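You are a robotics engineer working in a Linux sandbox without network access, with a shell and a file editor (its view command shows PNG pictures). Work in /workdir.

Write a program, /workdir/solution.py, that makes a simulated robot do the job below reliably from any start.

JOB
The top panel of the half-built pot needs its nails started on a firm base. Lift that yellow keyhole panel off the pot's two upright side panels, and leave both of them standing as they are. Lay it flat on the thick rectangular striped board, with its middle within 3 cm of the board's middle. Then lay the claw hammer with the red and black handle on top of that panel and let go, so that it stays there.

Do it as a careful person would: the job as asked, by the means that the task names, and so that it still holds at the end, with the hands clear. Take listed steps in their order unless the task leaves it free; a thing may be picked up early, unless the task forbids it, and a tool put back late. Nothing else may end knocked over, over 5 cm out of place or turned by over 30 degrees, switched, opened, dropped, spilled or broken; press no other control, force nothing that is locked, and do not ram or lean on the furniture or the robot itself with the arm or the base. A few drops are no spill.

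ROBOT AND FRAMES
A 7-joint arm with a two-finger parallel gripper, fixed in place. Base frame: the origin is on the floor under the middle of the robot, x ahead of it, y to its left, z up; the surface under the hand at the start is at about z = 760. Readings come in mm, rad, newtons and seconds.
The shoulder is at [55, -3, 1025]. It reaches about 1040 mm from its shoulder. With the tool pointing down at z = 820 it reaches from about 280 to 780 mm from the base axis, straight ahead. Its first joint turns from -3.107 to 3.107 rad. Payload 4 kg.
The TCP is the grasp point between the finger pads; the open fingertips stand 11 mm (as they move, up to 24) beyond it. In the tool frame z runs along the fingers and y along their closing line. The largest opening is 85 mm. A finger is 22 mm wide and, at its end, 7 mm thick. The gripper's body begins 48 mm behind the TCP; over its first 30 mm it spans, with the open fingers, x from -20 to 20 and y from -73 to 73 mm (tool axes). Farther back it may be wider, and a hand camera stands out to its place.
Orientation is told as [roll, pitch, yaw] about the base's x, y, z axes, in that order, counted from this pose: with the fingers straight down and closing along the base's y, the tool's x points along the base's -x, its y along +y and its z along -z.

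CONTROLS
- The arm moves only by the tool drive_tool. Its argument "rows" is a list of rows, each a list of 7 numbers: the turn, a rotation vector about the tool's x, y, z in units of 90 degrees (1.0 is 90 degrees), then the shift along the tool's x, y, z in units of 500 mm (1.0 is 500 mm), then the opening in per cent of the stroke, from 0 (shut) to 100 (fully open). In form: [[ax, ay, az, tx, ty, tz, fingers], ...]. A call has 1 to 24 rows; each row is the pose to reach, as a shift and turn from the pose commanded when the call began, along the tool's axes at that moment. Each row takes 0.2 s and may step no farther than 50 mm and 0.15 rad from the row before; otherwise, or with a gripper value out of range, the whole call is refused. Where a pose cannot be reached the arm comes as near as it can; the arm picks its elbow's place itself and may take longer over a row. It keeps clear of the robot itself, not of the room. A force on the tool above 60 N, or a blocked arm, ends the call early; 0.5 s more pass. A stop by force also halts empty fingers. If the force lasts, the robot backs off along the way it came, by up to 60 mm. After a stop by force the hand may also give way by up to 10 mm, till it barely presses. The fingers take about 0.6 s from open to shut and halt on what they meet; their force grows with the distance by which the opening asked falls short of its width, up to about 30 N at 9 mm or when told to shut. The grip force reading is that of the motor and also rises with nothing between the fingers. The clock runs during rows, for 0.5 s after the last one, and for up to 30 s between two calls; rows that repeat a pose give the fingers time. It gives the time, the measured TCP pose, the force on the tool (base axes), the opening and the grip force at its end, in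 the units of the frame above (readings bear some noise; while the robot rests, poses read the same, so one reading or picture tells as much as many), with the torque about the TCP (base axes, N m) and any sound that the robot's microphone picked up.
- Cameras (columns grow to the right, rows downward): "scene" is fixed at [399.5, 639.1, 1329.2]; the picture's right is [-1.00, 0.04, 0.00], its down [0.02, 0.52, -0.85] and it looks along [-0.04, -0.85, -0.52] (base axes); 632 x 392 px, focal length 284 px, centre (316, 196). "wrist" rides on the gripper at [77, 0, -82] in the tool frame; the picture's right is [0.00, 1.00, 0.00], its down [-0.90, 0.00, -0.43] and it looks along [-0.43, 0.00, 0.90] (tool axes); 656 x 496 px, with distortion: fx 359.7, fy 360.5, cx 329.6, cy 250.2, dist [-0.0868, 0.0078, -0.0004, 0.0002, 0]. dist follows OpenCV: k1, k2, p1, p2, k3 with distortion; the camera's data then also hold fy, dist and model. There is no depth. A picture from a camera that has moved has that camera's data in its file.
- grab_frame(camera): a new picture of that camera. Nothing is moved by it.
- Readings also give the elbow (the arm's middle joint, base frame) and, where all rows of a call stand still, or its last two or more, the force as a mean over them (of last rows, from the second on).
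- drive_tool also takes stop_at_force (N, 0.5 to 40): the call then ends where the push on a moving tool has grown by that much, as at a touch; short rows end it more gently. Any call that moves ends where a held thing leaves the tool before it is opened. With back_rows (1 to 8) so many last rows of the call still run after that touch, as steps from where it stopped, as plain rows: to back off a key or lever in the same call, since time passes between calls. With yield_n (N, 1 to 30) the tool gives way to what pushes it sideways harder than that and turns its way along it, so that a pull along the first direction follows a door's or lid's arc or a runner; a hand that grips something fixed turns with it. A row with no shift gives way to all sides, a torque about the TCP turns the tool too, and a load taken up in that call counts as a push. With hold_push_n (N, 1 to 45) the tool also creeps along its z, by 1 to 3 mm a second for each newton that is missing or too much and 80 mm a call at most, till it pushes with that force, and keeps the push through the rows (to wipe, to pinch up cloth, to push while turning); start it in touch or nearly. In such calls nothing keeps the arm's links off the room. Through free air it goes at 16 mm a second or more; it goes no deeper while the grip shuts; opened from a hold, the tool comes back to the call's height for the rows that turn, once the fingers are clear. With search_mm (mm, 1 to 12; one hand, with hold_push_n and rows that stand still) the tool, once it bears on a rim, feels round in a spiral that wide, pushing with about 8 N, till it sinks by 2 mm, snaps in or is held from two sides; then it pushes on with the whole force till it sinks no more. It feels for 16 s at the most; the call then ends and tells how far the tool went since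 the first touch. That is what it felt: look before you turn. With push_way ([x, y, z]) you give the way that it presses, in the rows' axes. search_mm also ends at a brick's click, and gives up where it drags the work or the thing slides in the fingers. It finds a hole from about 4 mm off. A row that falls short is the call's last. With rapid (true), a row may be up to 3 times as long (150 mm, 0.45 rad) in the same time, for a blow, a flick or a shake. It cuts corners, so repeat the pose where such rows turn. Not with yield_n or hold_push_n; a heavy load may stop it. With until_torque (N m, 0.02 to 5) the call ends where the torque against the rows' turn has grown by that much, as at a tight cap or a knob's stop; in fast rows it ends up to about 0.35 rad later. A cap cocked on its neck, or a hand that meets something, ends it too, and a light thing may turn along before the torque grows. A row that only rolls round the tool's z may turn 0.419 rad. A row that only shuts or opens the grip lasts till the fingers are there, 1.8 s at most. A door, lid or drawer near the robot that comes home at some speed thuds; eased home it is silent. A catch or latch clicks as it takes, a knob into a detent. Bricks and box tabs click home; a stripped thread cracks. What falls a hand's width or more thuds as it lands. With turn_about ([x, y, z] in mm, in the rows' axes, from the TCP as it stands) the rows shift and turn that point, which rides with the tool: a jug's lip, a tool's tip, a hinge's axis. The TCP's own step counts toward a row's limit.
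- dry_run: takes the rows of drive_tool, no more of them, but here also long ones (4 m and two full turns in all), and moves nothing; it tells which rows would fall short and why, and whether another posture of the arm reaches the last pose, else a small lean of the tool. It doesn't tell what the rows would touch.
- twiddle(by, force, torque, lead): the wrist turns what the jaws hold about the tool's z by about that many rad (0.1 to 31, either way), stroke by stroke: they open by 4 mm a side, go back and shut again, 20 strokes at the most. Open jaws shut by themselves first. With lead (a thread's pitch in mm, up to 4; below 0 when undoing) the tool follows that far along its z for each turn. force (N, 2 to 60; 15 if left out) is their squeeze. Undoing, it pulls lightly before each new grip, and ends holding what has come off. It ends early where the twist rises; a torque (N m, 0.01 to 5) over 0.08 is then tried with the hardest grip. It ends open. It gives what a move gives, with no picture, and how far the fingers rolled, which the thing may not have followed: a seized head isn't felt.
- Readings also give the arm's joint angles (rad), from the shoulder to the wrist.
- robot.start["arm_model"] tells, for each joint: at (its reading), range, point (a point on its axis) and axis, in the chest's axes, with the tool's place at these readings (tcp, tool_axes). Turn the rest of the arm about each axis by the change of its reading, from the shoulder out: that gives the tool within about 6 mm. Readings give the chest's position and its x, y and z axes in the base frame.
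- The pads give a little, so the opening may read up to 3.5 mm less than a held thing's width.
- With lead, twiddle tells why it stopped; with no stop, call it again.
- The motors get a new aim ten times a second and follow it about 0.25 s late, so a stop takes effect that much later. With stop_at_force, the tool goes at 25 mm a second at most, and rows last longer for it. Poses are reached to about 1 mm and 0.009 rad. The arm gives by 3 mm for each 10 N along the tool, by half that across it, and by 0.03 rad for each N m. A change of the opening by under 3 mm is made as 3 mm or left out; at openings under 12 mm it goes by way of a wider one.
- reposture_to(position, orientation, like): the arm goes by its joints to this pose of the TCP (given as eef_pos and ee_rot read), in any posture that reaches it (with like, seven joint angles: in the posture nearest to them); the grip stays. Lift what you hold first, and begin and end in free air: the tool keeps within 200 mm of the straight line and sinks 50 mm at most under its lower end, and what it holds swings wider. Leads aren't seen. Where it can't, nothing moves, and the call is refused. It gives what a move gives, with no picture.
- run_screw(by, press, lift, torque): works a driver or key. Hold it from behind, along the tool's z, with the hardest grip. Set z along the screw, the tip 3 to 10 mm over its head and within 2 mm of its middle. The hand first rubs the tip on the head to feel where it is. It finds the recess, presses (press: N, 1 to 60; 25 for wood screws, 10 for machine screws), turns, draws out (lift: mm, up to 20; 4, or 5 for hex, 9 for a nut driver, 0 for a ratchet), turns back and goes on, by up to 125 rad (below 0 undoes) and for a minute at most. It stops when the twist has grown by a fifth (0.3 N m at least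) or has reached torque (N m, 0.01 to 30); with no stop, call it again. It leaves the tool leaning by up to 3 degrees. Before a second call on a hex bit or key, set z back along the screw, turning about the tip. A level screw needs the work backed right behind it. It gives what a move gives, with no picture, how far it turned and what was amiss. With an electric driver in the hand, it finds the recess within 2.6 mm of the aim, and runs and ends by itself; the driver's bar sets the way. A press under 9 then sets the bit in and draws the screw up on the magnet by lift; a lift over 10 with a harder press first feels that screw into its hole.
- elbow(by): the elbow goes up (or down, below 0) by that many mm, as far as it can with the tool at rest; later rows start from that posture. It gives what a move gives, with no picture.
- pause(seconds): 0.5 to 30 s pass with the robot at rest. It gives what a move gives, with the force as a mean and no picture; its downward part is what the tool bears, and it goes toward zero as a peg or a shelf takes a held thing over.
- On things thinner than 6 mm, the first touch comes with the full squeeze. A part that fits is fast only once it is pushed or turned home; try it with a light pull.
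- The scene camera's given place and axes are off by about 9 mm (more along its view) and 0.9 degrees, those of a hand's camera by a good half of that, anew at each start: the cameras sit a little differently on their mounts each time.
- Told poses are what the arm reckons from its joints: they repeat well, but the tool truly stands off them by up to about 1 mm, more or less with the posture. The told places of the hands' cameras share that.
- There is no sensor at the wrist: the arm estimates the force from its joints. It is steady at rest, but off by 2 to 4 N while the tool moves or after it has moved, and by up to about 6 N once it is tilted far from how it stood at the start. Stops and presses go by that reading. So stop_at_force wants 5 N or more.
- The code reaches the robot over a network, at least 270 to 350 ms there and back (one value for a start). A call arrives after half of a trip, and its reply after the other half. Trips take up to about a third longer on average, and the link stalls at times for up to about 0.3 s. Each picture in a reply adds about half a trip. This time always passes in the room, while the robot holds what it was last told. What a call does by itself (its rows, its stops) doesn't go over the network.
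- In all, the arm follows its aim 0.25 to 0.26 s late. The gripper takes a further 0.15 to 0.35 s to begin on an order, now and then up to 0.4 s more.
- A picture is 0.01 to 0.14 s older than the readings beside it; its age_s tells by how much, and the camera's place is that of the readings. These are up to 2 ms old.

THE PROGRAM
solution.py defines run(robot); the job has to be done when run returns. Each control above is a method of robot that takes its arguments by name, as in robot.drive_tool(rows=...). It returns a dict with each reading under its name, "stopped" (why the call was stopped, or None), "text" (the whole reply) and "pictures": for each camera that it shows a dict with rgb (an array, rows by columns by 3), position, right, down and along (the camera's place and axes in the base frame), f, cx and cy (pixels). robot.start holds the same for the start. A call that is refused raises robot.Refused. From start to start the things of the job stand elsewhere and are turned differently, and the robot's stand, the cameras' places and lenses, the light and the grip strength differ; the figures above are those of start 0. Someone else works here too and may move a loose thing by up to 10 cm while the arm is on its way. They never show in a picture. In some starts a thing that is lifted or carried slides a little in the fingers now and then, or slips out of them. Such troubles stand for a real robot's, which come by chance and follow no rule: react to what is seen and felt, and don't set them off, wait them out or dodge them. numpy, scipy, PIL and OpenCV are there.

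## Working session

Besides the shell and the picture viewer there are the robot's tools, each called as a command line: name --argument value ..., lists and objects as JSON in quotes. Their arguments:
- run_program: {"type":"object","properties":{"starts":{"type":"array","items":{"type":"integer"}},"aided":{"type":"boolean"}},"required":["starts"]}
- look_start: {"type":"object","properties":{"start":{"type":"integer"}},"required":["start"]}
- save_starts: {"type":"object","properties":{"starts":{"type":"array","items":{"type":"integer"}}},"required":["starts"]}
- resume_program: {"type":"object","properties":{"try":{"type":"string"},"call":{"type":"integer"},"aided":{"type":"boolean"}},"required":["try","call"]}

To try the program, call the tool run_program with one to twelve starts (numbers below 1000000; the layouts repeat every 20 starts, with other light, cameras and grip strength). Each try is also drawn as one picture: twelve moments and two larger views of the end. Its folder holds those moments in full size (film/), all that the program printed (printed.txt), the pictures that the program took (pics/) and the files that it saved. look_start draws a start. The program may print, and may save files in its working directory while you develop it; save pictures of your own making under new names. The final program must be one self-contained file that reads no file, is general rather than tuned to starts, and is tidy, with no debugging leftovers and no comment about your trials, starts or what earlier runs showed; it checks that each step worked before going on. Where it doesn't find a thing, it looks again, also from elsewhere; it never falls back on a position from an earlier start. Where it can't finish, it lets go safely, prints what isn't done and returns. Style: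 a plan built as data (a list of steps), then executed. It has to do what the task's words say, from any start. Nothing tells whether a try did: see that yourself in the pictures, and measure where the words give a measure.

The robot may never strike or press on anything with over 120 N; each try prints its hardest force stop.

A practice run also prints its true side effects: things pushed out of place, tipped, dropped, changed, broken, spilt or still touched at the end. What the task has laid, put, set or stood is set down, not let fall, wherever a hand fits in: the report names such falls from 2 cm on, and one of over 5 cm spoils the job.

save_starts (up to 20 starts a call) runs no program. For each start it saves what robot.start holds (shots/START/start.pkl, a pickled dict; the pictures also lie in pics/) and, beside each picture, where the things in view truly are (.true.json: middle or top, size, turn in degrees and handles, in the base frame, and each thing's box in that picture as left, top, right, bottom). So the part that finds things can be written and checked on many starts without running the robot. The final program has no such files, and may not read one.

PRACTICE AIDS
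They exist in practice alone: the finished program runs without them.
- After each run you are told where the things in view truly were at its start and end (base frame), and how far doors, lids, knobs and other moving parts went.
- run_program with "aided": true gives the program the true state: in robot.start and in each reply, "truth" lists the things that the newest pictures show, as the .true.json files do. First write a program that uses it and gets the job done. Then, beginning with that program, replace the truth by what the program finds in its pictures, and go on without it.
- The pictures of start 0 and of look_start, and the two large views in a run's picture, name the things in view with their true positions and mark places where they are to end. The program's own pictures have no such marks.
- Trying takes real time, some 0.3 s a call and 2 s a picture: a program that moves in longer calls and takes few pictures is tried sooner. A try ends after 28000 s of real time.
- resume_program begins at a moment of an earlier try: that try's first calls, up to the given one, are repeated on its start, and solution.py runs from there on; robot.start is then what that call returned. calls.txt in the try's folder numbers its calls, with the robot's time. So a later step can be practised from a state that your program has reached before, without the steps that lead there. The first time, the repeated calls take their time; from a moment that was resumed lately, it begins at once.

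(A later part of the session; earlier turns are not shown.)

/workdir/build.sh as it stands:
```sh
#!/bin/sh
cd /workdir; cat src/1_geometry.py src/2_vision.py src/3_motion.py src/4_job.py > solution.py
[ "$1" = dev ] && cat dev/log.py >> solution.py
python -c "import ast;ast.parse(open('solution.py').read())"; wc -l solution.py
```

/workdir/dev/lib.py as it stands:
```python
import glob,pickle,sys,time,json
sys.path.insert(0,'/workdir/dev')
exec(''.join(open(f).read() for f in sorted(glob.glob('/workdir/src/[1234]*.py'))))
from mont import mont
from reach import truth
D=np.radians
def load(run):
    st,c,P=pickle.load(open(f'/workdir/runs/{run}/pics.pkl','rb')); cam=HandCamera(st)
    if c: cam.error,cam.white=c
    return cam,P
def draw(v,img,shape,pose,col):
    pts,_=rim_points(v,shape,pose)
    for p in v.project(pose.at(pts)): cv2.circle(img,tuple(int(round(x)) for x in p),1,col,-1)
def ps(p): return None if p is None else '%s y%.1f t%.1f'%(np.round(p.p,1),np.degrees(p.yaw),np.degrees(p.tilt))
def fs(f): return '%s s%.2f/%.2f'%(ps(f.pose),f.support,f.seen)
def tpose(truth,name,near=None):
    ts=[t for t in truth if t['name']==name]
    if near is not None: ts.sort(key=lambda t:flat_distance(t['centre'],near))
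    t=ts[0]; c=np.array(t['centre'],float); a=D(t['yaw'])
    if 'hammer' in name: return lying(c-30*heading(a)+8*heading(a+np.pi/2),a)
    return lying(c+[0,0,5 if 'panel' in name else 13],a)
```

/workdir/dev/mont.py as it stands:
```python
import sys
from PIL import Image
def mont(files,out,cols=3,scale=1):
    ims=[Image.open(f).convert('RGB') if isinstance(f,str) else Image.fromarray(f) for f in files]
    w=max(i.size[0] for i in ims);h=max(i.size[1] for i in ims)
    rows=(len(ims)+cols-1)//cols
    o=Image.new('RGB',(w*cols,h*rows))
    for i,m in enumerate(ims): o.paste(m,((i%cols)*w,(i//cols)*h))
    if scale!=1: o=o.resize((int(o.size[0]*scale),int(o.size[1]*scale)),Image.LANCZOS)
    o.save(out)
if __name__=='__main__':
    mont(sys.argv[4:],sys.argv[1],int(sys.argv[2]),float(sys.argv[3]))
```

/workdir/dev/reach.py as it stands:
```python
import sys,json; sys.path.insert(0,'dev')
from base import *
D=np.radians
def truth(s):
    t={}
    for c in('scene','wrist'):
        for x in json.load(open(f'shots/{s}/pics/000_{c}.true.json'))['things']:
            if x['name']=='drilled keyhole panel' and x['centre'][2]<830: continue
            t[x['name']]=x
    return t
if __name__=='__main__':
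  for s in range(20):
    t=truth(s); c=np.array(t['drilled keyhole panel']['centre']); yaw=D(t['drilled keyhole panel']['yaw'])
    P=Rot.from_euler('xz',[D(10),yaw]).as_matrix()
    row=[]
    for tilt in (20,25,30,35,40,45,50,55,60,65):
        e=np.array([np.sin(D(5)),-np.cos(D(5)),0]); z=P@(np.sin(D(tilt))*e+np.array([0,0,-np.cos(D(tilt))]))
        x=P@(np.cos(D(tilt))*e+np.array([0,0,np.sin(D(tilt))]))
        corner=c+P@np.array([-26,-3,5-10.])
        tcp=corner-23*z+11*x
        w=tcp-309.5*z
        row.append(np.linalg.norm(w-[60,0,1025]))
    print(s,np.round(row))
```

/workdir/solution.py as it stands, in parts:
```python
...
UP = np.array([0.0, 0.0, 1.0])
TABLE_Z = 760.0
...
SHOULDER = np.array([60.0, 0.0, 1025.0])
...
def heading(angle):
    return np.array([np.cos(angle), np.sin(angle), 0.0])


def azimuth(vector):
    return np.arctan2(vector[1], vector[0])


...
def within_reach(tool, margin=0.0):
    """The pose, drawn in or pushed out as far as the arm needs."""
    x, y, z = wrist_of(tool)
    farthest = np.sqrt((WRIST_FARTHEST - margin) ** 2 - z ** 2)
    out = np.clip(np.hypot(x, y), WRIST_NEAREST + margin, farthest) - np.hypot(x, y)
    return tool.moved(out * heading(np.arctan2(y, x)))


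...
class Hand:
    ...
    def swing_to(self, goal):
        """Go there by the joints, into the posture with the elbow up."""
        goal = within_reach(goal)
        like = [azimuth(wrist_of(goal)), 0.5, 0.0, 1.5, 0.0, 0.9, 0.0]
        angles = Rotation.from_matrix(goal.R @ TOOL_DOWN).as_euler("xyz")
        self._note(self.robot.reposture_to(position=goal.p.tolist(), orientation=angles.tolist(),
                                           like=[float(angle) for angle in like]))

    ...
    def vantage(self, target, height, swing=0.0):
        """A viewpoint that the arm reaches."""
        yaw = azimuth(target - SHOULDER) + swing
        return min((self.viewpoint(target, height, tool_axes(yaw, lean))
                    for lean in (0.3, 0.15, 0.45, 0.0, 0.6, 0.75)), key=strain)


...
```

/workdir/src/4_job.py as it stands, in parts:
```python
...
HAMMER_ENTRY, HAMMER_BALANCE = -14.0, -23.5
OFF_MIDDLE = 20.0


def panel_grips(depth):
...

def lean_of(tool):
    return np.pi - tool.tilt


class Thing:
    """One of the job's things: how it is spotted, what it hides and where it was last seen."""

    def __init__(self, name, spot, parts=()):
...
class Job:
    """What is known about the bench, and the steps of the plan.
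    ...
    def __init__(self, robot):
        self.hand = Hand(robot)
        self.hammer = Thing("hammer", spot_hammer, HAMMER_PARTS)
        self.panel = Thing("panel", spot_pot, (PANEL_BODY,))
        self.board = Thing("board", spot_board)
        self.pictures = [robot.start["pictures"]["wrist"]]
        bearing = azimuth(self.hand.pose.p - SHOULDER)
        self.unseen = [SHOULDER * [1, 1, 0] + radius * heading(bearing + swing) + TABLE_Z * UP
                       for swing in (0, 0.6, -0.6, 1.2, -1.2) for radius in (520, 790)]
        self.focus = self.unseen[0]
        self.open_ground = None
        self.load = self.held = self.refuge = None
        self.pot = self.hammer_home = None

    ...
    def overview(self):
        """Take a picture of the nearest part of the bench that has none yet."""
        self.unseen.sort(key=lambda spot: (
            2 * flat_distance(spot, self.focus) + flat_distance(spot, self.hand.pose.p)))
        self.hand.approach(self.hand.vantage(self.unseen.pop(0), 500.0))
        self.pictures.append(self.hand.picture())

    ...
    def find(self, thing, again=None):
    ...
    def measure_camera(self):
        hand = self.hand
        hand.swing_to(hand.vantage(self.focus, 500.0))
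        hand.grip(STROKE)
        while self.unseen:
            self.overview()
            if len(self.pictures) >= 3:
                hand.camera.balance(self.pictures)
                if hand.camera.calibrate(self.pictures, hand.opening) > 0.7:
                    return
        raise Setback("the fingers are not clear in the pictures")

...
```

View /workdir/runs/016_start209/film/02_37s.png

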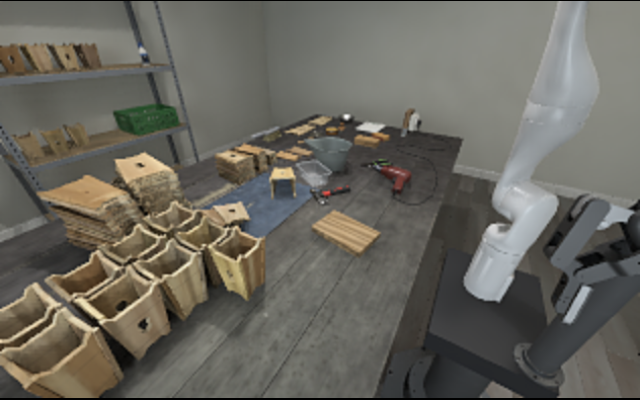

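```bash
cd /workdir && cat src/3_motion.py && ls runs/016_start209 runs/016_start209/pics runs/016_start209/film && head -c 2500 runs/016_start209/calls.txt
```

```text
# ---------------------------------------------------------------- moving

class Setback(Exception):
    """A step did not work; again names the step to go on from, if not the usual one."""

    def __init__(self, reason, again=None):
        super().__init__(reason)
        self.again = again


def wrist_of(tool):
    return tool.at([0, 0, -WRIST_LENGTH]) - SHOULDER


def swivel(tool):
    """How far the camera's side is turned from facing away from the robot."""
    return wrap(tool.yaw - azimuth(wrist_of(tool)))


def within_reach(tool, margin=0.0):
    """The pose, drawn in or pushed out as far as the arm needs."""
    x, y, z = wrist_of(tool)
    farthest = np.sqrt((WRIST_FARTHEST - margin) ** 2 - z ** 2)
    out = np.clip(np.hypot(x, y), WRIST_NEAREST + margin, farthest) - np.hypot(x, y)
    return tool.moved(out * heading(np.arctan2(y, x)))


def strain(tool):
    """Zero for a pose that the arm reaches with ease, else about the mm that are missing."""
    return flat_distance(within_reach(tool, 10.0).p, tool.p) + 100 * max(0, abs(swivel(tool)) - 2.4)


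def path_between(start, goal, step, eased=True):
    """Poses along a line, at most step mm apart, on which the camera never faces the robot."""
    swing = swivel(goal) - swivel(start) + wrap(azimuth(wrist_of(goal)) - azimuth(wrist_of(start)))
    lean = turn_of(turn(-swing * UP) @ goal.R @ start.R.T)

    def pose_at(time):
        way, turned = (np.sin(np.array([time, min(1.0, time / 0.8)]) * np.pi / 2) ** 2 if eased
                       else (time, time))
        return within_reach(Pose(start.p + way * (goal.p - start.p),
                                 turn(turned * swing * UP) @ turn(turned * lean) @ start.R))

    count = 1
    while True:
        path = [pose_at(time) for time in np.linspace(0, 1, count + 1)]
        excess = np.max([np.divide(gap(a, b), (step, 0.125)) for a, b in zip(path, path[1:])])
        if excess <= 1:
            return path[1:]
        count = int(np.ceil(count * excess))


class Hand:
    """The arm, its gripper and its camera."""

    def __init__(self, robot):
        self.robot = robot
        self.camera = HandCamera(robot.start)
        self.asked, self.holding = STROKE, False
        self._note(robot.start)

    def _note(self, reply):
        self.pose, self.opening, self.joints = tool_pose(reply), reply["width"], reply["joint angles"]
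        return reply.get("stopped")

    def _drive(self, path, **options):
        """Go through these poses; gives the reason if that was stopped."""
        base = self.pose
        for first in range(0, len(path), 24):
            part = path[first:first + 24]
            steps = [base.inverse().times(pose) for pose in part]
            rows = [[*turn_of(s.R) / (np.pi / 2), *s.p / 500, 100 * self.asked / STROKE] for s in steps]
            stopped = self._note(self.robot.drive_tool(rows=np.array(rows).tolist(), **options))
            if self.holding and self.opening < EMPTY_OPENING:
                self.holding = False
                raise Setback("it slipped out of the fingers")
            if stopped:
                return stopped
            base = part[-1]
        return None

    def grip(self, opening):
        self.asked, self.holding = opening, False
        self._drive([self.pose] * 3)
        self.holding = opening == 0 and self.opening > EMPTY_OPENING

    def glide(self, goal, step=40.0):
        """Move in a straight line through free air."""
        path = path_between(self.pose, goal, min(step, 25.0) if self.holding else step)
        stopped = self._drive(path + path[-1:])
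        shift, angle = gap(self.pose, path[-1])
        if shift > 6 or angle > 0.06:
            raise Setback(stopped or "the arm fell short of its aim")

    def feel(self, goal, force, step=1.3):
        """Creep toward a pose until something is touched with that force; gives the mm that remain."""
        self._drive(path_between(self.pose, goal, step, eased=False), stop_at_force=force)
        return gap(self.pose, within_reach(goal))[0]

    def rise(self, height):
        if self.pose.p[2] < height - 3:
            self.glide(self.pose.moved((height - self.pose.p[2]) * UP), 25.0)

    def travel(self, goal, height):
        """Go to a pose, by way of that height unless it is close by; tells if nothing was touched."""
        over = goal.moved(max(0.0, height - goal.p[2]) * UP)
        far = flat_distance(self.pose.p, goal.p) > 62 or gap(self.pose, goal)[1] > 0.3
        if far or goal.p[2] >= height:
            self.rise(height)
            self.glide(over)
        return goal.p[2] >= height or self.feel(goal, 10.0, step=5.0) < 4

    def approach(self, goal):
        if not self.travel(goal, CLEAR_Z):
            raise Setback("something is in the hand's way")

    def swing_to(self, goal):
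        """Go there by the joints, into the posture with the elbow up."""
        goal = within_reach(goal)
        like = [azimuth(wrist_of(goal)), 0.5, 0.0, 1.5, 0.0, 0.9, 0.0]
        angles = Rotation.from_matrix(goal.R @ TOOL_DOWN).as_euler("xyz")
        self._note(self.robot.reposture_to(position=goal.p.tolist(), orientation=angles.tolist(),
                                           like=[float(angle) for angle in like]))

    def make_ready(self):
        """Rise, open the fingers, and bring the elbow back up if it has drifted aside."""
        self.rise(CLEAR_Z)
        if self.asked != STROKE:
            self.grip(STROKE)
        if abs(self.joints[2]) > 0.7:
            self.rise(CLEAR_Z + 30)
            self.swing_to(self.pose)

    def picture(self):
        return self.robot.grab_frame(camera="wrist")["pictures"]["wrist"]

    def look(self):
        view = View(self.picture(), self.camera, self.opening)
        self.pose = view.tool
        return view

    def viewpoint(self, target, height, axes, right=0.0):
        """The pose with these axes whose camera, so high over a target, has it clear of the fingers."""
        eye = Pose(np.zeros(3), axes).times(self.camera.mount())
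        ray = eye.R @ [right, -0.22, 1.0]
        return Pose(target + ray * height / ray[2] - eye.p, axes)

    def vantage(self, target, height, swing=0.0):
        """A viewpoint that the arm reaches."""
        yaw = azimuth(target - SHOULDER) + swing
        return min((self.viewpoint(target, height, tool_axes(yaw, lean))
                    for lean in (0.3, 0.15, 0.45, 0.0, 0.6, 0.75)), key=strain)
runs/016_start209:
calls.txt
film
film.png
pics
printed.txt
solution.py

runs/016_start209/film:
00_0s.png
01_14s.png
02_37s.png
03_56s.png
04_74s.png
05_86s.png
06_103s.png
07_116s.png
08_141s.png
09_162s.png
10_192s.png
11_208s.png

runs/016_start209/pics:
000_scene.json
000_scene.png
000_wrist.json
000_wrist.png
005_wrist.json
005_wrist.png
008_wrist.json
008_wrist.png
011_wrist.json
011_wrist.png
014_wrist.json
014_wrist.png
016_wrist.json
016_wrist.png
019_wrist.json
019_wrist.png
021_wrist.json
021_wrist.png
025_wrist.json
025_wrist.png
028_wrist.json
028_wrist.png
031_wrist.json
031_wrist.png
036_wrist.json
036_wrist.png
039_wrist.json
039_wrist.png
052_wrist.json
052_wrist.png
066_wrist.json
066_wrist.png
068_wrist.json
068_wrist.png
071_wrist.json
071_wrist.png
079_wrist.json
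079_wrist.png
096_wrist.json
096_wrist.png
108_wrist.json
108_wrist.png
110_wrist.json
110_wrist.png
113_wrist.json
113_wrist.png
115_wrist.json
115_wrist.png
1 8.1 s reposture_to
2 9.5 s drive_tool
3 10.8 s drive_tool
4 11.1 s grab_frame
5 13.9 s drive_tool
6 14.2 s grab_frame
7 21.2 s drive_tool
8 21.5 s grab_frame
9 27.3 s drive_tool
10 27.6 s grab_frame
11 31.3 s drive_tool
12 31.6 s grab_frame
13 37.0 s drive_tool
14 37.3 s grab_frame
15 40.3 s drive_tool
16 40.6 s grab_frame
17 47.2 s drive_tool
18 51.5 s drive_tool
19 51.8 s grab_frame
20 55.5 s drive_tool
21 55.9 s grab_frame
22 60.7 s drive_tool
23 61.0 s grab_frame
24 63.5 s drive_tool
25 68.1 s drive_tool
26 70.7 s drive_tool
27 71.0 s grab_frame
28 74.3 s drive_tool
29 74.6 s grab_frame
30 76.5 s drive_tool
31 80.2 s drive_tool
32 82.0 s drive_tool
33 84.2 s drive_tool
34 85.6 s drive_tool
35 91.3 s drive_tool
36 92.3 s drive_tool
37 96.7 s drive_tool
38 97.0 s grab_frame
39 99.0 s drive_tool
40 101.1 s drive_tool
41 102.9 s drive_tool
42 104.7 s drive_tool
43 107.1 s drive_tool
44 109.9 s drive_tool
45 112.0 s drive_tool
46 113.4 s drive_tool
47 116.3 s reposture_to
48 119.5 s drive_tool
49 119.8 s grab_frame
50 121.3 s drive_tool
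51 121.6 s grab_frame
52 124.8 s drive_tool
53 125.2 s grab_frame
54 127.2 s drive_tool
55 132.8 s drive_tool
56 135.0 s drive_tool
57 140.7 s drive_tool
58 142.7 s drive_tool
59 143.0 s grab_frame
60 146.0 s drive_tool
61 147.8 s drive_tool
62 153.4 s drive_tool
63 154.9 s drive_tool
64 156.5 s drive_tool
65 157.5 s drive_tool
66 159.9 s drive_tool
67 162.0 s drive_tool
68 164.2 s drive_tool
69 166.4 s drive_tool
70 172.0 s drive_tool
71 176.2 s drive_tool
72 177.3 s drive_tool
73 177.6 s grab_frame
74 179.1 s drive_tool
75 181.5 s drive_tool
76 185.5 s drive_tool
77 188.2 s drive_tool
78 190.1 s drive_tool
79 192.5 s drive_tool
80 195.1 s drive_tool
81 197.3 s drive_tool
82 199.3 s drive_tool
83 199.7 s grab_frame
84 201.3 s drive_tool
85 201.6 s grab_frame
86 203.3 s drive_tool
87 203.6 s grab_frame
88 207.8 s drive_tool
89 208.1 s grab_frame
```

```bash
cd /workdir && cat src/1_geometry.py && cat dev/pics.py && ls shots | head -50
```

```text
"""Move the pot's keyhole panel onto the striped board, then lay the hammer on it.

The panel is wider than the jaws, so it is pinched between its keyhole and one long
edge. All things are found with the hand camera, whose mount is first measured
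against the fingers. Lengths are in mm and angles in rad.
"""
from collections import namedtuple
from contextlib import suppress

import cv2
import numpy as np
from scipy.ndimage import map_coordinates
from scipy.optimize import least_squares
from scipy.spatial.transform import Rotation

UP = np.array([0.0, 0.0, 1.0])
TABLE_Z = 760.0
CARRY_Z = TABLE_Z + 145.0
CLEAR_Z = TABLE_Z + 220.0

# The robot.
TOOL_DOWN = np.diag([-1.0, 1.0, -1.0])
SHOULDER = np.array([60.0, 0.0, 1025.0])
WRIST_LENGTH = 309.5
WRIST_NEAREST, WRIST_FARTHEST = 250.0, 730.0
STROKE, EMPTY_OPENING = 85.0, 6.0
PAD_HALF_WIDTH = 11.0
# A pad's edges, from the middle of its tip: two ends, the brighter side, points to take.
PAD_EDGES = (
    ((11.0, 7.4, -34.5), (11.0, 7.4, -13.0), (0, -1, 0), 8),
    ((11.0, 2.1, -34.5), (11.0, 2.1, -5.0), (0, 1, 0), 8),
    ((-11.0, 0.5, -34.5), (-11.0, 0.5, -5.0), (-1, 0, 0), 12),
    ((-6.0, 0.4, 0.0), (6.0, 0.4, 0.0), (0, 0, 1), 8),
    ((11.0, 2.8, -37.9), (11.0, 6.5, -37.9), (0, 0, 1), 6),
    ((-8.0, 0.5, -37.5), (8.0, 0.5, -37.5), (0, 0, 1), 6),
    ((9.8, 2.2, -1.2), (9.8, 6.0, -1.2), (0, 0, 0), 6))


# ---------------------------------------------------------------- geometry

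class Pose(namedtuple("Pose", "p R")):
    """A place and a set of axes."""

    def at(self, points):
        return np.asarray(points, float) @ self.R.T + self.p

    def times(self, other):
        return Pose(self.at(other.p), self.R @ other.R)

    def inverse(self):
        return Pose(-self.R.T @ self.p, self.R.T)

    def moved(self, shift):
        return Pose(self.p + shift, self.R)

    @property
    def yaw(self):
        return azimuth(self.R[:, 0])

    @property
    def tilt(self):
        return np.arccos(np.clip(self.R[2, 2], -1, 1))


def turn(vector):
    return Rotation.from_rotvec(vector).as_matrix()


def turn_of(matrix):
    return Rotation.from_matrix(matrix).as_rotvec()


def heading(angle):
    return np.array([np.cos(angle), np.sin(angle), 0.0])


def azimuth(vector):
    return np.arctan2(vector[1], vector[0])


def wrap(angle):
    return (angle + np.pi) % (2 * np.pi) - np.pi


def flat_distance(a, b):
    return np.hypot(a[0] - b[0], a[1] - b[1])


def gap(a, b):
    """The shift and the turn between two poses."""
    return np.linalg.norm(a.p - b.p), np.linalg.norm(turn_of(a.R.T @ b.R))


def lying(place, yaw, slope=0.0):
    """A thing turned by yaw, with its y axis raised by slope."""
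    return Pose(np.asarray(place, float), turn(yaw * UP) @ turn([slope, 0, 0]))


def box(xs, ys, zs):
    return np.array([(x, y, z) for x in xs for y in ys for z in zs], float)


def tool_axes(yaw, lean):
    """Fingers down and leaning toward yaw, with the camera on that side."""
    return turn((yaw + np.pi) * UP) @ turn([0, lean, 0]) @ TOOL_DOWN


def tip_reach(opening):
    """How far the fingertips stand beyond the TCP; their links swing on an arc."""
    return np.sqrt(57.15 ** 2 - (opening / 2 - 4.9) ** 2) - 32.6


class Shape:
    """A flat thing with a mirror-symmetric outline; its origin is mid top face."""

    def __init__(self, half_outline, thickness, half_hole=()):
        self.thickness = thickness
        self.corners = self._mirrored(half_outline)
        rims = [self._rim(self.corners, 1)]
        if half_hole:
            rims.append(self._rim(self._mirrored(half_hole), -1))
        self.points, self.normals = (np.concatenate(part) for part in zip(*rims))

    @staticmethod
    def _mirrored(half):
        return np.array([(x, y, 0.0) for x, y in half]
                        + [(-x, y, 0.0) for x, y in half[::-1] if x])

    @staticmethod
    def _rim(corners, outward):
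        points, normals = [], []
        for a, b in zip(corners, np.roll(corners, -1, 0)):
            length = np.linalg.norm(b - a)
            count = max(1, int(length / 5) - 1)
            for k in range(count):
                points.append(a + (b - a) * (k + 1) / (count + 1))
                normals.append(outward * np.cross(UP, b - a) / length)
        return np.array(points), np.array(normals)


# The things. The panel's y axis points to its wide end.
PANEL = Shape(
    [(36.2, 66), (46.3, 80), (53, 80), (39, -80), (27.9, -80), (18.5, -68)], 10.0,
    [(2.7, 19.4), (7.4, 17), (10.6, 12.6), (11.6, 7.6), (10.3, 2.2), (6.3, -4.4),
     (6.3, -9.3), (11.5, -10), (0, -23)])
PANEL_TAPER = 0.087
PANEL_BODY = np.r_[box((-55, 55), (82,), (-10, 0)), box((-41, 41), (-82,), (-10, 0))]
BOARD = Shape([(65, 100), (65, -100)], 25.0)
BOARD_TOP = TABLE_Z + BOARD.thickness
LAID_TOP = BOARD_TOP + PANEL.thickness
POT_TOP = TABLE_Z + 81.0
POT_SLOPE = 0.166
POT_HALF_WIDTH = 41.0

# The hammer's origin is the middle of its red neck; its x axis runs down the handle.
HAMMER_RADIUS = 13.0
HAMMER_SKIN = 7.5
HAMMER_STRIPES = (40.0, 52.0, 64.0, 76.0)
HAMMER_DOT = 103.0
HAMMER_PARTS = (box((-30, 122), (-19, 19), (-14, 15)), box((-60, -24), (-68, 68), (-14, 16)))
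exec(open('/workdir/dev/lib.py').read())
ims=[]
for a in sys.argv[3:]:
    run,ids=a.split(':'); cam,P=load(run)
    for i in map(int,ids.split(',')):
        img=P[i][2]['rgb'].copy(); cv2.putText(img,f'{run[4:]} #{i}',(5,20),0,0.6,(255,255,255),2); ims.append(img)
mont(ims,'/tmp/m.png',int(sys.argv[1]),float(sys.argv[2]))
0
1
10
11
12
13
14
15
16
17
18
19
2
3
4
5
6
7
8
9
```

```bash
cd /workdir && cat > dev/t_near.py <<'EOF'
import glob, json, sys, numpy as np
for run in sorted(sum((glob.glob(f'runs/{r}_start*') for r in sys.argv[1:]),[])):
    sc=json.load(open(run+'/pics/000_scene.json'))
    S=np.array(sc['position'])
    W=[np.array(json.load(open(f))['position']) for f in sorted(glob.glob(run+'/pics/*_wrist.json'))]
    W=np.array(W)
    d=np.linalg.norm(W-S,axis=1)
    b=np.arctan2(W[:,1],W[:,0]-60)
    n=sum(1 for w in W[1:] if w[2]>1235)
    print(run[5:], 'scene',S.round(), 'b_scene %.2f'%np.arctan2(S[1],S[0]-60),'start b %.2f'%b[0],'min d',d.min().round(),'overviews',n, np.round(b[1:][W[1:,2]>1235],2))
EOF
python3 dev/t_near.py 016 017; cat runs/016_start209/pics/000_scene.json; python3 dev/pics.py 3 0.6 016_start209:0,1,2,3,4,5,6,7,8
```

```text
016_start200 scene [  52.  640. 1488.] b_scene 1.58 start b 0.11 min d 744.0 overviews 2 [0.09 0.09]
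016_start201 scene [ 228.  492. 1330.] b_scene 1.24 start b -0.23 min d 602.0 overviews 2 [-0.19 -0.19]
016_start202 scene [ 226.  639. 1331.] b_scene 1.32 start b -0.63 min d 688.0 overviews 2 [-0.54 -0.54]
016_start203 scene [  60.  498. 1488.] b_scene 1.57 start b -1.01 min d 744.0 overviews 5 [-0.86 -0.86 -1.45 -0.26 -0.26]
016_start204 scene [ 222. -489. 1330.] b_scene -1.25 start b 0.61 min d 668.0 overviews 2 [0.52 0.52]
016_start205 scene [  51. -490. 1488.] b_scene -1.59 start b 0.56 min d 691.0 overviews 8 [ 0.46  0.46 -0.13  1.07  1.07  1.68  1.67 -0.13]
016_start206 scene [ 410.  643. 1331.] b_scene 1.07 start b -0.77 min d 785.0 overviews 2 [-0.67 -0.67]
016_start207 scene [ 398. -643. 1485.] b_scene -1.09 start b -1.34 min d 237.0 overviews 5 [-1.16 -1.16 -1.75 -0.55 -0.55]
016_start208 scene [ 229.  643. 1330.] b_scene 1.31 start b -0.79 min d 841.0 overviews 2 [-0.67 -0.67]
016_start209 scene [ 226.  641. 1329.] b_scene 1.32 start b 0.46 min d 192.0 overviews 8 [ 0.38  0.38 -0.22  0.98  0.98  1.58  1.58 -0.22]
017_start210 scene [ 404. -494. 1486.] b_scene -0.96 start b 0.42 min d 446.0 overviews 5 [ 0.35  0.35  0.94 -0.26 -0.26]
017_start211 scene [ 226. -494. 1486.] b_scene -1.25 start b -0.12 min d 582.0 overviews 2 [-0.1  -0.11]
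017_start212 scene [  52. -501. 1483.] b_scene -1.59 start b -1.05 min d 331.0 overviews 3 [-0.9  -0.9  -1.43]
017_start213 scene [ 220.  644. 1484.] b_scene 1.33 start b 0.95 min d 417.0 overviews 2 [0.79 0.79]
017_start214 scene [ 224.  490. 1328.] b_scene 1.25 start b -1.13 min d 621.0 overviews 8 [-0.97 -0.96 -0.36 -1.57 -1.56 -2.16 -2.16 -0.37]
017_start215 scene [ 407.  640. 1332.] b_scene 1.07 start b -0.42 min d 651.0 overviews 2 [-0.35 -0.35]
017_start216 scene [ 399.  640. 1488.] b_scene 1.08 start b 0.91 min d 318.0 overviews 5 [0.78 0.77 1.39 0.19 0.19]
017_start217 scene [  62. -493. 1330.] b_scene -1.57 start b 0.31 min d 563.0 overviews 8 [ 0.25  0.25 -0.34  0.86  0.86  1.46  1.46 -0.34]
017_start218 scene [ 233. -501. 1486.] b_scene -1.24 start b -0.05 min d 593.0 overviews 2 [-0.04 -0.04]
017_start219 scene [ 222.  638. 1332.] b_scene 1.32 start b -0.26 min d 233.0 overviews 8 [-0.21 -0.21 -0.81  0.39  0.39  0.99  0.99 -0.81]
{"position": [225.5, 640.6, 1329.0], "right": [-0.8623, -0.5064, 0.0], "down": [-0.2677, 0.4559, -0.8488], "along": [0.4298, -0.7319, -0.5287], "f": 251.3, "cx": 316.0, "cy": 196.0, "age_s": 0.087}Traceback (most recent call last):
  File "/workdir/dev/pics.py", line 4, in <module>
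    run,ids=a.split(':'); cam,P=load(run)
                                ~~~~^^^^^
  File "<string>", line 8, in load
FileNotFoundError: [Errno 2] No such file or directory: '/workdir/runs/016_start209/pics.pkl'
```

View /tmp/m.png

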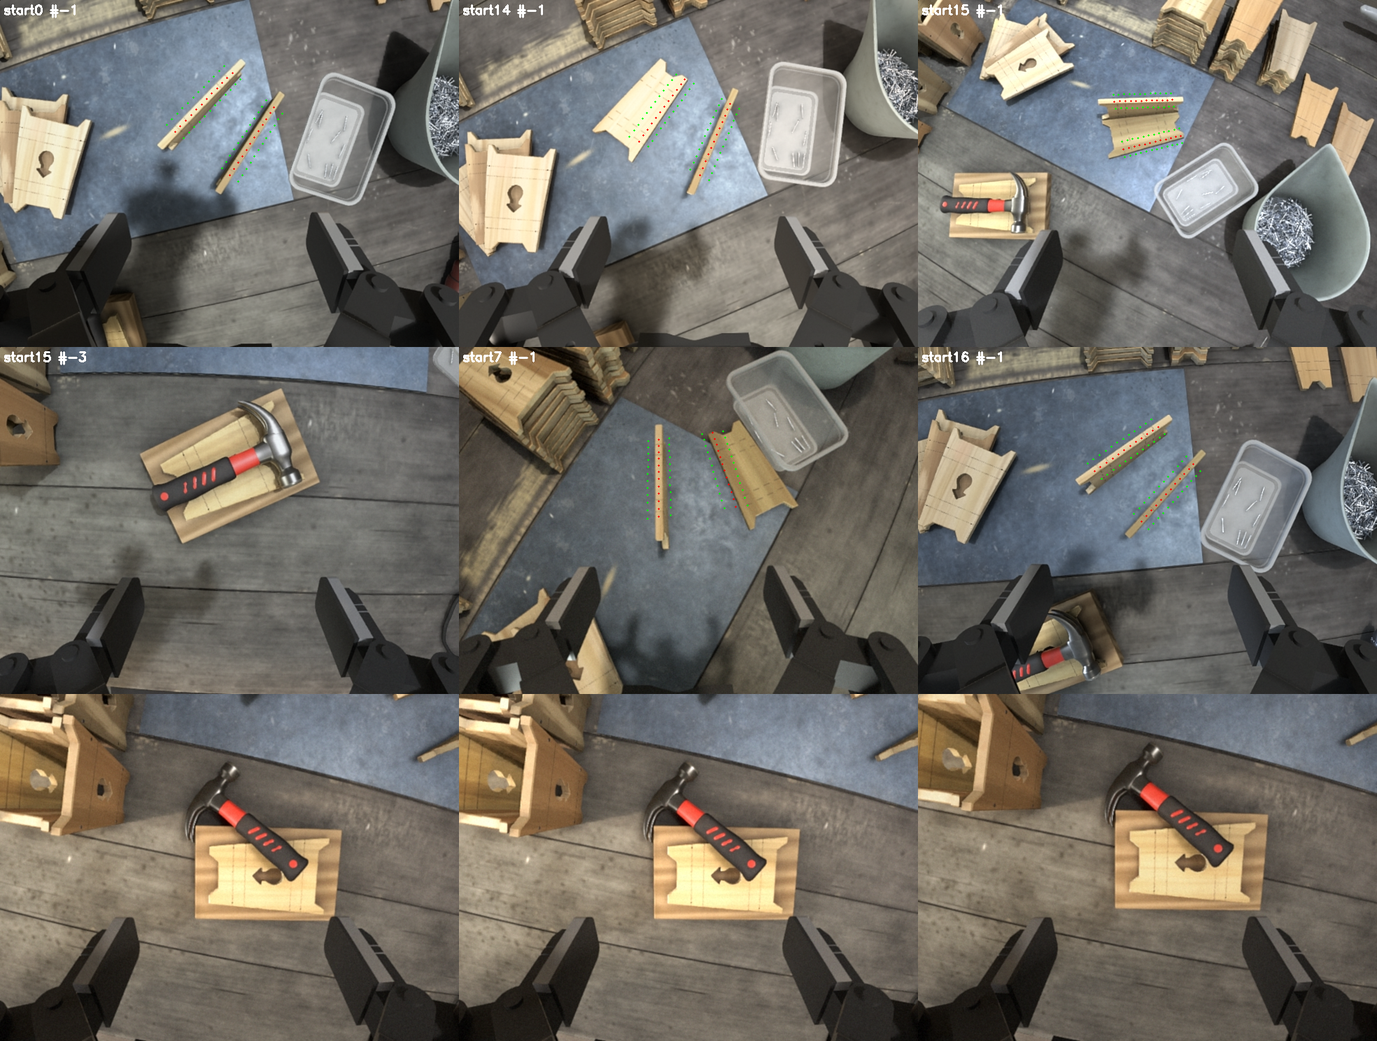

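View /workdir/runs/016_start209/film.png

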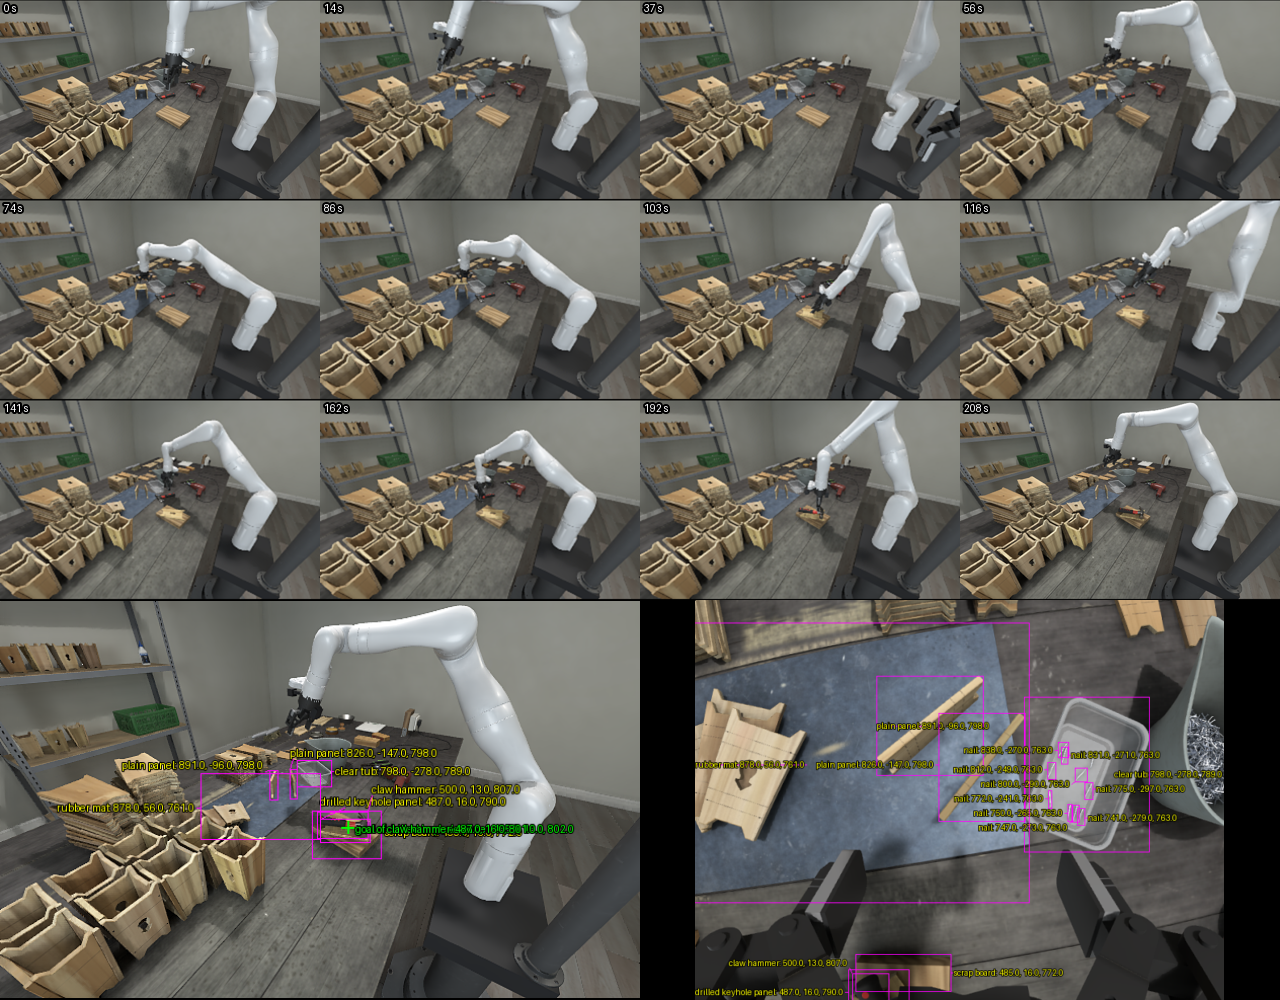

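```bash
cd /workdir && cat dev/t_side.py; ls runs | sed 's/_start.*//' | sort | uniq -c; ls -la /tmp/m.png; tail -n 12 runs/016_start209/printed.txt; grep -il "tipp\|knock\|fell\|turned" runs/*/printed.txt | head -30; cat dev/lib.py; ls shots/0 shots/0/pics
```

```text
exec(open('/workdir/dev/lib.py').read())
import re
for pre in sys.argv[1:]:
  for d in sorted(glob.glob(f'/workdir/runs/{pre}*')):
    run=d.split('/')[-1]
    cam,P=load(run); L=open(d+'/log.txt').read()
    m=re.search(r'STEP lift the panel.*?refit \[([^\]]*)\] y(\S+) t(\S+) s(0\.9|1)',L,re.S)
    pot=lying([float(x) for x in m[1].split()],D(float(m[2])),D(float(m[3])))
    out=[]
    for i,(st,w,pic,tr) in enumerate(P):
        if 'side panels' not in st: continue
        v=View(pic,cam,w)
        def wood(side, offset,depth=10):
            return share_of(v, v.wood, pot.times(lying([side * 41 + offset, 0, -depth], -side * PANEL_TAPER)), 2, 50)
        out.append(f"{side_panels_stand(v,pot)} "+' '.join('%.2f/%.2f/%.2f'%(min(wood(s,-14),wood(s,-14,81)),wood(s,0),min(wood(s,14),wood(s,14,81))) for s in(-1,1)))
    print(run,' | '.join(out[:3]))
      1 002
      1 003
      1 004
     12 005
      4 006
      4 007
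      6 008
     12 009
      3 010
      6 011
     12 012
     12 013
     12 014
     11 015
     10 016
     10 017
-rw-r--r-- 1 agent agent 2157828 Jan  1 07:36 /tmp/m.png
Done: the panel lies on the board, the hammer on the panel, and the side panels stand.
runs/006_start1/printed.txt
runs/009_start9/printed.txt
runs/010_start10/printed.txt
runs/010_start11/printed.txt
runs/014_start14/printed.txt
runs/014_start15/printed.txt
runs/015_start14/printed.txt
import glob,pickle,sys,time,json
sys.path.insert(0,'/workdir/dev')
exec(''.join(open(f).read() for f in sorted(glob.glob('/workdir/src/[1234]*.py'))))
from mont import mont
from reach import truth
D=np.radians
def load(run):
    st,c,P=pickle.load(open(f'/workdir/runs/{run}/pics.pkl','rb')); cam=HandCamera(st)
    if c: cam.error,cam.white=c
    return cam,P
def draw(v,img,shape,pose,col):
    pts,_=rim_points(v,shape,pose)
    for p in v.project(pose.at(pts)): cv2.circle(img,tuple(int(round(x)) for x in p),1,col,-1)
def ps(p): return None if p is None else '%s y%.1f t%.1f'%(np.round(p.p,1),np.degrees(p.yaw),np.degrees(p.tilt))
def fs(f): return '%s s%.2f/%.2f'%(ps(f.pose),f.support,f.seen)
def tpose(truth,name,near=None):
    ts=[t for t in truth if t['name']==name]
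    if near is not None: ts.sort(key=lambda t:flat_distance(t['centre'],near))
    t=ts[0]; c=np.array(t['centre'],float); a=D(t['yaw'])
    if 'hammer' in name: return lying(c-30*heading(a)+8*heading(a+np.pi/2),a)
    return lying(c+[0,0,5 if 'panel' in name else 13],a)
shots/0:
pics
start.pkl

shots/0/pics:
000_scene.json
000_scene.png
000_scene.true.json
000_wrist.json
000_wrist.png
000_wrist.true.json
```

```bash
cd /workdir && python3 - <<'EOF'
import json, glob, pickle, numpy as np
for s in range(20):
    st=pickle.load(open(f'shots/{s}/start.pkl','rb'))
    T={}
    for f in glob.glob(f'shots/{s}/pics/*.true.json'):
        d=json.load(open(f))
        items=d if isinstance(d,list) else d.get('things',d)
        for it in (items if isinstance(items,list) else [dict(name=k,**v) for k,v in items.items()]):
            T[it['name']]=it
    def br(p): return '%5.2f/%3.0f'%(np.arctan2(p[1],p[0]-60),np.hypot(p[0]-60,p[1]))
    out=[]
    for k in ('keyhole','board','hammer'):
        m=[v for n,v in T.items() if k in n]
        out.append(k+' '+(br(m[0].get('middle') or m[0].get('top')) if m else '   -    '))
    sc=st['pictures']['scene']['position']
    print(s,'hand',br(st['eef_pos']),*out,'scene',br(sc),round(sc[2]))
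EOF
```

```text
Traceback (most recent call last):
  File "<stdin>", line 14, in <module>
  File "<stdin>", line 10, in br
TypeError: 'NoneType' object is not subscriptable
```

```bash
cd /workdir && python3 - <<'EOF'
import json, glob, pickle, numpy as np, sys
sys.path.insert(0,'dev')
print(open('dev/reach.py').read()[:900])
for s in range(20):
    st=pickle.load(open(f'shots/{s}/start.pkl','rb'))
    T={}
    for f in glob.glob(f'shots/{s}/pics/*.true.json'):
        d=json.load(open(f))
        items=d if isinstance(d,list) else d.get('things',d)
        for it in items: T[it['name']]=it
    def br(p): return '%5.2f/%3.0f'%(np.arctan2(p[1],p[0]-60),np.hypot(p[0]-60,p[1]))
    out=[]
    for k in ('keyhole','board','hammer'):
        m=[v for n,v in T.items() if k in n]
        out.append(k+' '+(br(m[0]['centre']) if m else '   -    '))
    sc=st['pictures']['scene']['position']
    print('%2d'%s,'hand',br(st['eef_pos']),*out,'scene',br(sc),round(sc[2]))
EOF
grep -il "side panels do not" runs/*/printed.txt; for r in runs/005_start0 runs/005_start7 runs/014_start14 runs/014_start15 runs/013_start7 runs/013_start15 runs/013_start14; do echo == $r; grep -v "^STEP\|^ " $r/printed.txt 2>/dev/null| tail -n 6 | cut -c1-200; done
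```

```text
import sys,json; sys.path.insert(0,'dev')
from base import *
D=np.radians
def truth(s):
    t={}
    for c in('scene','wrist'):
        for x in json.load(open(f'shots/{s}/pics/000_{c}.true.json'))['things']:
            if x['name']=='drilled keyhole panel' and x['centre'][2]<830: continue
            t[x['name']]=x
    return t
if __name__=='__main__':
  for s in range(20):
    t=truth(s); c=np.array(t['drilled keyhole panel']['centre']); yaw=D(t['drilled keyhole panel']['yaw'])
    P=Rot.from_euler('xz',[D(10),yaw]).as_matrix()
    row=[]
    for tilt in (20,25,30,35,40,45,50,55,60,65):
        e=np.array([np.sin(D(5)),-np.cos(D(5)),0]); z=P@(np.sin(D(tilt))*e+np.array([0,0,-np.cos(D(tilt))]))
        x=P@(np.cos(D(tilt))*e+np.array([0,0,np.sin(D(tilt))]))
        corner=c+P@np.array([-26,-3,5-10.])
        tcp=corner-23*z+11*x
        w=tcp-309.5*z
        row.append(np.linalg.norm(w
 0 hand -1.01/341 keyhole -0.23/773 board  0.32/429 hammer -0.42/584 scene  1.08/724 1329
 1 hand  0.47/412 keyhole -0.29/786 board -0.08/451 hammer -0.50/606 scene -1.25/518 1488
 2 hand -0.57/423 keyhole -0.23/773 board  0.09/397 hammer -0.42/584 scene  1.57/648 1489
 3 hand -0.03/400 keyhole -0.16/812 board  0.10/522 hammer -0.31/613 scene  1.57/499 1327
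 4 hand  0.33/446 keyhole  0.03/802 board  0.35/543 hammer -0.07/584 scene  1.32/659 1330
 5 hand -1.04/427 keyhole -0.23/773 board  0.25/401 hammer -0.42/584 scene  1.59/490 1329
 6 hand -1.00/435 keyhole -0.28/834 board -0.19/548 hammer -0.46/650 scene  1.08/727 1329
 7 hand -0.32/403 keyhole -0.33/848 board  0.09/510 hammer -0.53/674 scene -1.57/496 1330
 8 hand  0.18/401 keyhole -0.41/820 board -0.37/473 hammer -0.63/659 scene  1.31/664 1333
 9 hand -0.13/401 keyhole -0.16/812 board  0.04/425 hammer -0.31/613 scene  1.58/491 1488
10 hand -0.03/408 keyhole -0.39/866 board -0.25/487 hammer -0.59/700 scene -1.24/523 1328
11 hand -0.78/433 keyhole -0.29/786 board  0.17/493 hammer -0.50/606 scene  1.08/724 1331
12 hand -1.74/463 keyhole -1.21/899 board -1.11/492 hammer -1.41/739 scene  0.96/597 1490
13 hand  1.05/427 keyhole  0.35/800 board  0.76/652 hammer  0.38/574 scene  1.58/645 1326
14 hand -0.41/488 keyhole -0.02/783 board -0.09/409 hammer -0.63/659 scene -1.57/501 1488
15 hand -1.01/425 keyhole -0.23/773 board  0.05/481 hammer -0.42/584 scene  1.58/491 1330
16 hand  0.77/489 keyhole -0.10/806 board  0.20/550 hammer -0.23/599 scene  1.08/724 1330
17 hand -0.52/407 keyhole -0.33/848 board -0.05/519 hammer -0.53/674 scene -1.58/492 1330
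18 hand  0.29/486 keyhole -0.22/821 board  0.10/503 hammer -0.39/630 scene -1.32/660 1329
19 hand -0.45/404 keyhole -0.81/820 board -0.32/623 hammer -0.92/605 scene  1.32/658 1332
runs/014_start7/printed.txt
runs/015_start14/printed.txt
== runs/005_start0
== runs/005_start7
jump [ 279.6 -340.1 1194.8] err [ 0.1 -0.   0.5] [-1.243, -0.056, -0.175, 1.51, -0.086, 1.299, 0.188] None
jump [ 819.6 -266.2  961.2] err [ 0.6  0.6 -0.1] [0.031, 0.958, 0.618, 0.92, -0.194, 0.768, -0.525] None
line [ 843.3 -296.6  888.9] err [-0.4 -0.6 -0.8] [ 0.    -0.003 -0.002] F [-0.1, -2.7, -2.6] M [0.22, -0.07, 0.01] w 45.1 0.1 None []
line [ 822.6 -270.1  990.8] err [ 0.2 -0.8  0.6] [0.    0.004 0.003] F [-0.8, -0.6, -1.8] M [0.07, -0.08, -0.05] w 85.1 0.0 None []
jump [ 581.2 -305.5  967.8] err [-0.4 -0.5  0.1] [-0.445, 0.504, 0.154, 1.529, -0.159, 0.724, 0.18] None
jump [ 489.5   38.8 1050.6] err [-0.4  0.   0.4] [-0.241, 0.108, -0.368, 1.785, 0.065, 0.948, -0.072] None
== runs/014_start14
fault 14 ('knock', (1, 1))
Done: the panel lies on the board, the hammer on the panel, and the side panels stand.
== runs/014_start15
fault 15 ('knock', (-1, 1))
Done: the panel lies on the board, the hammer on the panel, and the side panels stand.
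== runs/013_start7
fault 7 ('pdrop', 0.55)
lay the panel on the board: it slipped out of the fingers
Done: the panel lies on the board and the hammer on the panel.
== runs/013_start15
== runs/013_start14
```

```bash
cd /workdir && cp solution.py dev/solution_v017.py && python3 - <<'EOF'
p='src/4_job.py'
s=open(p).read()
s=s.replace('''def lean_of(tool):
    return np.pi - tool.tilt
''','''def lean_of(tool):
    return np.pi - tool.tilt


def bench_spot(bearing, radius):
    return SHOULDER * [1, 1, 0] + radius * heading(bearing) + TABLE_Z * UP
''')
s=s.replace('''        self.unseen = [SHOULDER * [1, 1, 0] + radius * heading(bearing + swing) + TABLE_Z * UP
                       for swing in (0, 0.6, -0.6, 1.2, -1.2) for radius in (520, 790)]
        self.focus = self.unseen[0]
''','''        self.unseen = [bench_spot(bearing + swing, radius)
                       for swing in (0, 0.6, -0.6, 1.2, -1.2) for radius in (NEAR_RING, FAR_RING)]
        self.focus = bench_spot(bearing / 2, FAR_RING)
''')
s=s.replace('''        """Take a picture of the nearest part of the bench that has none yet."""
        self.unseen.sort(key=lambda spot: (
            2 * flat_distance''','''        """Take a picture of a part of the bench that has none yet: ahead, or near the last find."""
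        self.unseen.sort(key=lambda spot: (
            3 * flat_distance''')
s=s.replace('''        hand.swing_to(hand.vantage(self.focus, 500.0))
''','''        hand.swing_to(hand.vantage(bench_spot(azimuth(hand.pose.p - SHOULDER), NEAR_RING), 500.0))
''')
s=s.replace('''OFF_MIDDLE = 20.0
''','''OFF_MIDDLE = 20.0
NEAR_RING, FAR_RING = 520.0, 790.0
''')
open(p,'w').write(s)
EOF
./build.sh && diff dev/solution_v017.py solution.py; python3 - <<'EOF'
import numpy as np, pickle, importlib.util
spec=importlib.util.spec_from_file_location('s','/workdir/solution.py'); S=importlib.util.module_from_spec(spec); spec.loader.exec_module(S)
class R: pass
for s in range(20):
    r=R(); r.start=pickle.load(open(f'/workdir/shots/{s}/start.pkl','rb'))
    j=S.Job(r); h=j.hand
    b=S.azimuth(h.pose.p-S.SHOULDER)
    h.pose=S.within_reach(h.vantage(S.bench_spot(b,520),500.))
    out=[]
    def approach(g): h.pose=S.within_reach(g)
    h.approach=approach; h.picture=lambda:None
    while j.unseen:
        before=list(j.unseen); j.overview()
        sp=[x for x in before if not any(x is y for y in j.unseen)][0]-S.SHOULDER
        out.append('%5.2f%s'%(S.azimuth(sp),'nF'[int(np.hypot(*sp[:2])>600)]))
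    print('%2d b=%5.2f'%(s,b),*out)
EOF
```

```text
1113 solution.py
735a736
> NEAR_RING, FAR_RING = 520.0, 790.0
765a767,770
> def bench_spot(bearing, radius):
>     return SHOULDER * [1, 1, 0] + radius * heading(bearing) + TABLE_Z * UP
> 
> 
788,790c793,795
<         self.unseen = [SHOULDER * [1, 1, 0] + radius * heading(bearing + swing) + TABLE_Z * UP
<                        for swing in (0, 0.6, -0.6, 1.2, -1.2) for radius in (520, 790)]
<         self.focus = self.unseen[0]
---
>         self.unseen = [bench_spot(bearing + swing, radius)
>                        for swing in (0, 0.6, -0.6, 1.2, -1.2) for radius in (NEAR_RING, FAR_RING)]
>         self.focus = bench_spot(bearing / 2, FAR_RING)
798c803
<         """Take a picture of the nearest part of the bench that has none yet."""
---
>         """Take a picture of a part of the bench that has none yet: ahead, or near the last find."""
800c805
<             2 * flat_distance(spot, self.focus) + flat_distance(spot, self.hand.pose.p)))
---
>             3 * flat_distance(spot, self.focus) + flat_distance(spot, self.hand.pose.p)))
927c932
<         hand.swing_to(hand.vantage(self.focus, 500.0))
---
>         hand.swing_to(hand.vantage(bench_spot(azimuth(hand.pose.p - SHOULDER), NEAR_RING), 500.0))
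 0 b=-1.01 -0.41F -0.41n -1.01n -1.01F  0.19n  0.19F -1.61n -1.61F -2.21n -2.21F
 1 b= 0.47  0.47F  0.47n -0.13F -0.13n -0.73n  1.07n  1.07F  1.67n -0.73F  1.67F
 2 b=-0.57 -0.57F -0.57n  0.03F  0.03n  0.63n  0.63F -1.17n -1.17F -1.77n -1.77F
 3 b=-0.03 -0.03F -0.03n  0.57n  0.57F -0.63n -0.63F -1.23n -1.23F  1.17n  1.17F
 4 b= 0.33  0.33F  0.33n -0.27n -0.27F  0.93n  0.93F  1.53n -0.87n -0.87F  1.53F
 5 b=-1.04 -0.44F -0.44n -1.04n -1.04F  0.16n  0.16F -1.64n -1.64F -2.24n -2.24F
 6 b=-1.00 -0.40F -0.40n -1.00n -1.00F  0.20n  0.20F -1.60n -1.60F -2.20n -2.20F
 7 b=-0.32 -0.32F -0.32n  0.28n  0.28F -0.92n -0.92F -1.52n  0.88n  0.88F -1.52F
 8 b= 0.18  0.18F  0.18n -0.42n -0.42F  0.78n  0.78F  1.38n -1.02n -1.02F  1.38F
 9 b=-0.13 -0.13F -0.13n  0.47n  0.47F -0.73n -0.73F -1.33n  1.07n  1.07F -1.33F
10 b=-0.03 -0.03F -0.03n  0.57n  0.57F -0.63n -0.63F -1.23n -1.23F  1.17n  1.17F
11 b=-0.78 -0.18F -0.18n -0.78n -0.78F -1.38n  0.42n  0.42F -1.38F -1.98n -1.98F
12 b=-1.74 -1.14F -1.14n -0.54F -0.54n -1.74n -1.74F -2.34n -2.34F -2.94n -2.94F
13 b= 1.05  0.45F  0.45n  1.05n  1.05F -0.15n -0.15F  1.65n  1.65F  2.25n  2.25F
14 b=-0.41 -0.41F -0.41n  0.19n  0.19F -1.01n -1.01F  0.79n  0.79F -1.61n -1.61F
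15 b=-1.01 -0.41F -0.41n -1.01n -1.01F  0.19n  0.19F -1.61n -1.61F -2.21n -2.21F
16 b= 0.77  0.17F  0.17n  0.77n  0.77F  1.37n -0.43n -0.43F  1.37F  1.97n  1.97F
17 b=-0.52 -0.52F -0.52n  0.08F  0.08n  0.68n  0.68F -1.12n -1.12F -1.72n -1.72F
18 b= 0.29  0.29F  0.29n -0.31n -0.31F  0.89n  0.89F  1.49n -0.91n -0.91F  1.49F
19 b=-0.45 -0.45F -0.45n  0.15n  0.15F  0.75n -1.05n -1.05F -1.65n  0.75F -1.65F
```

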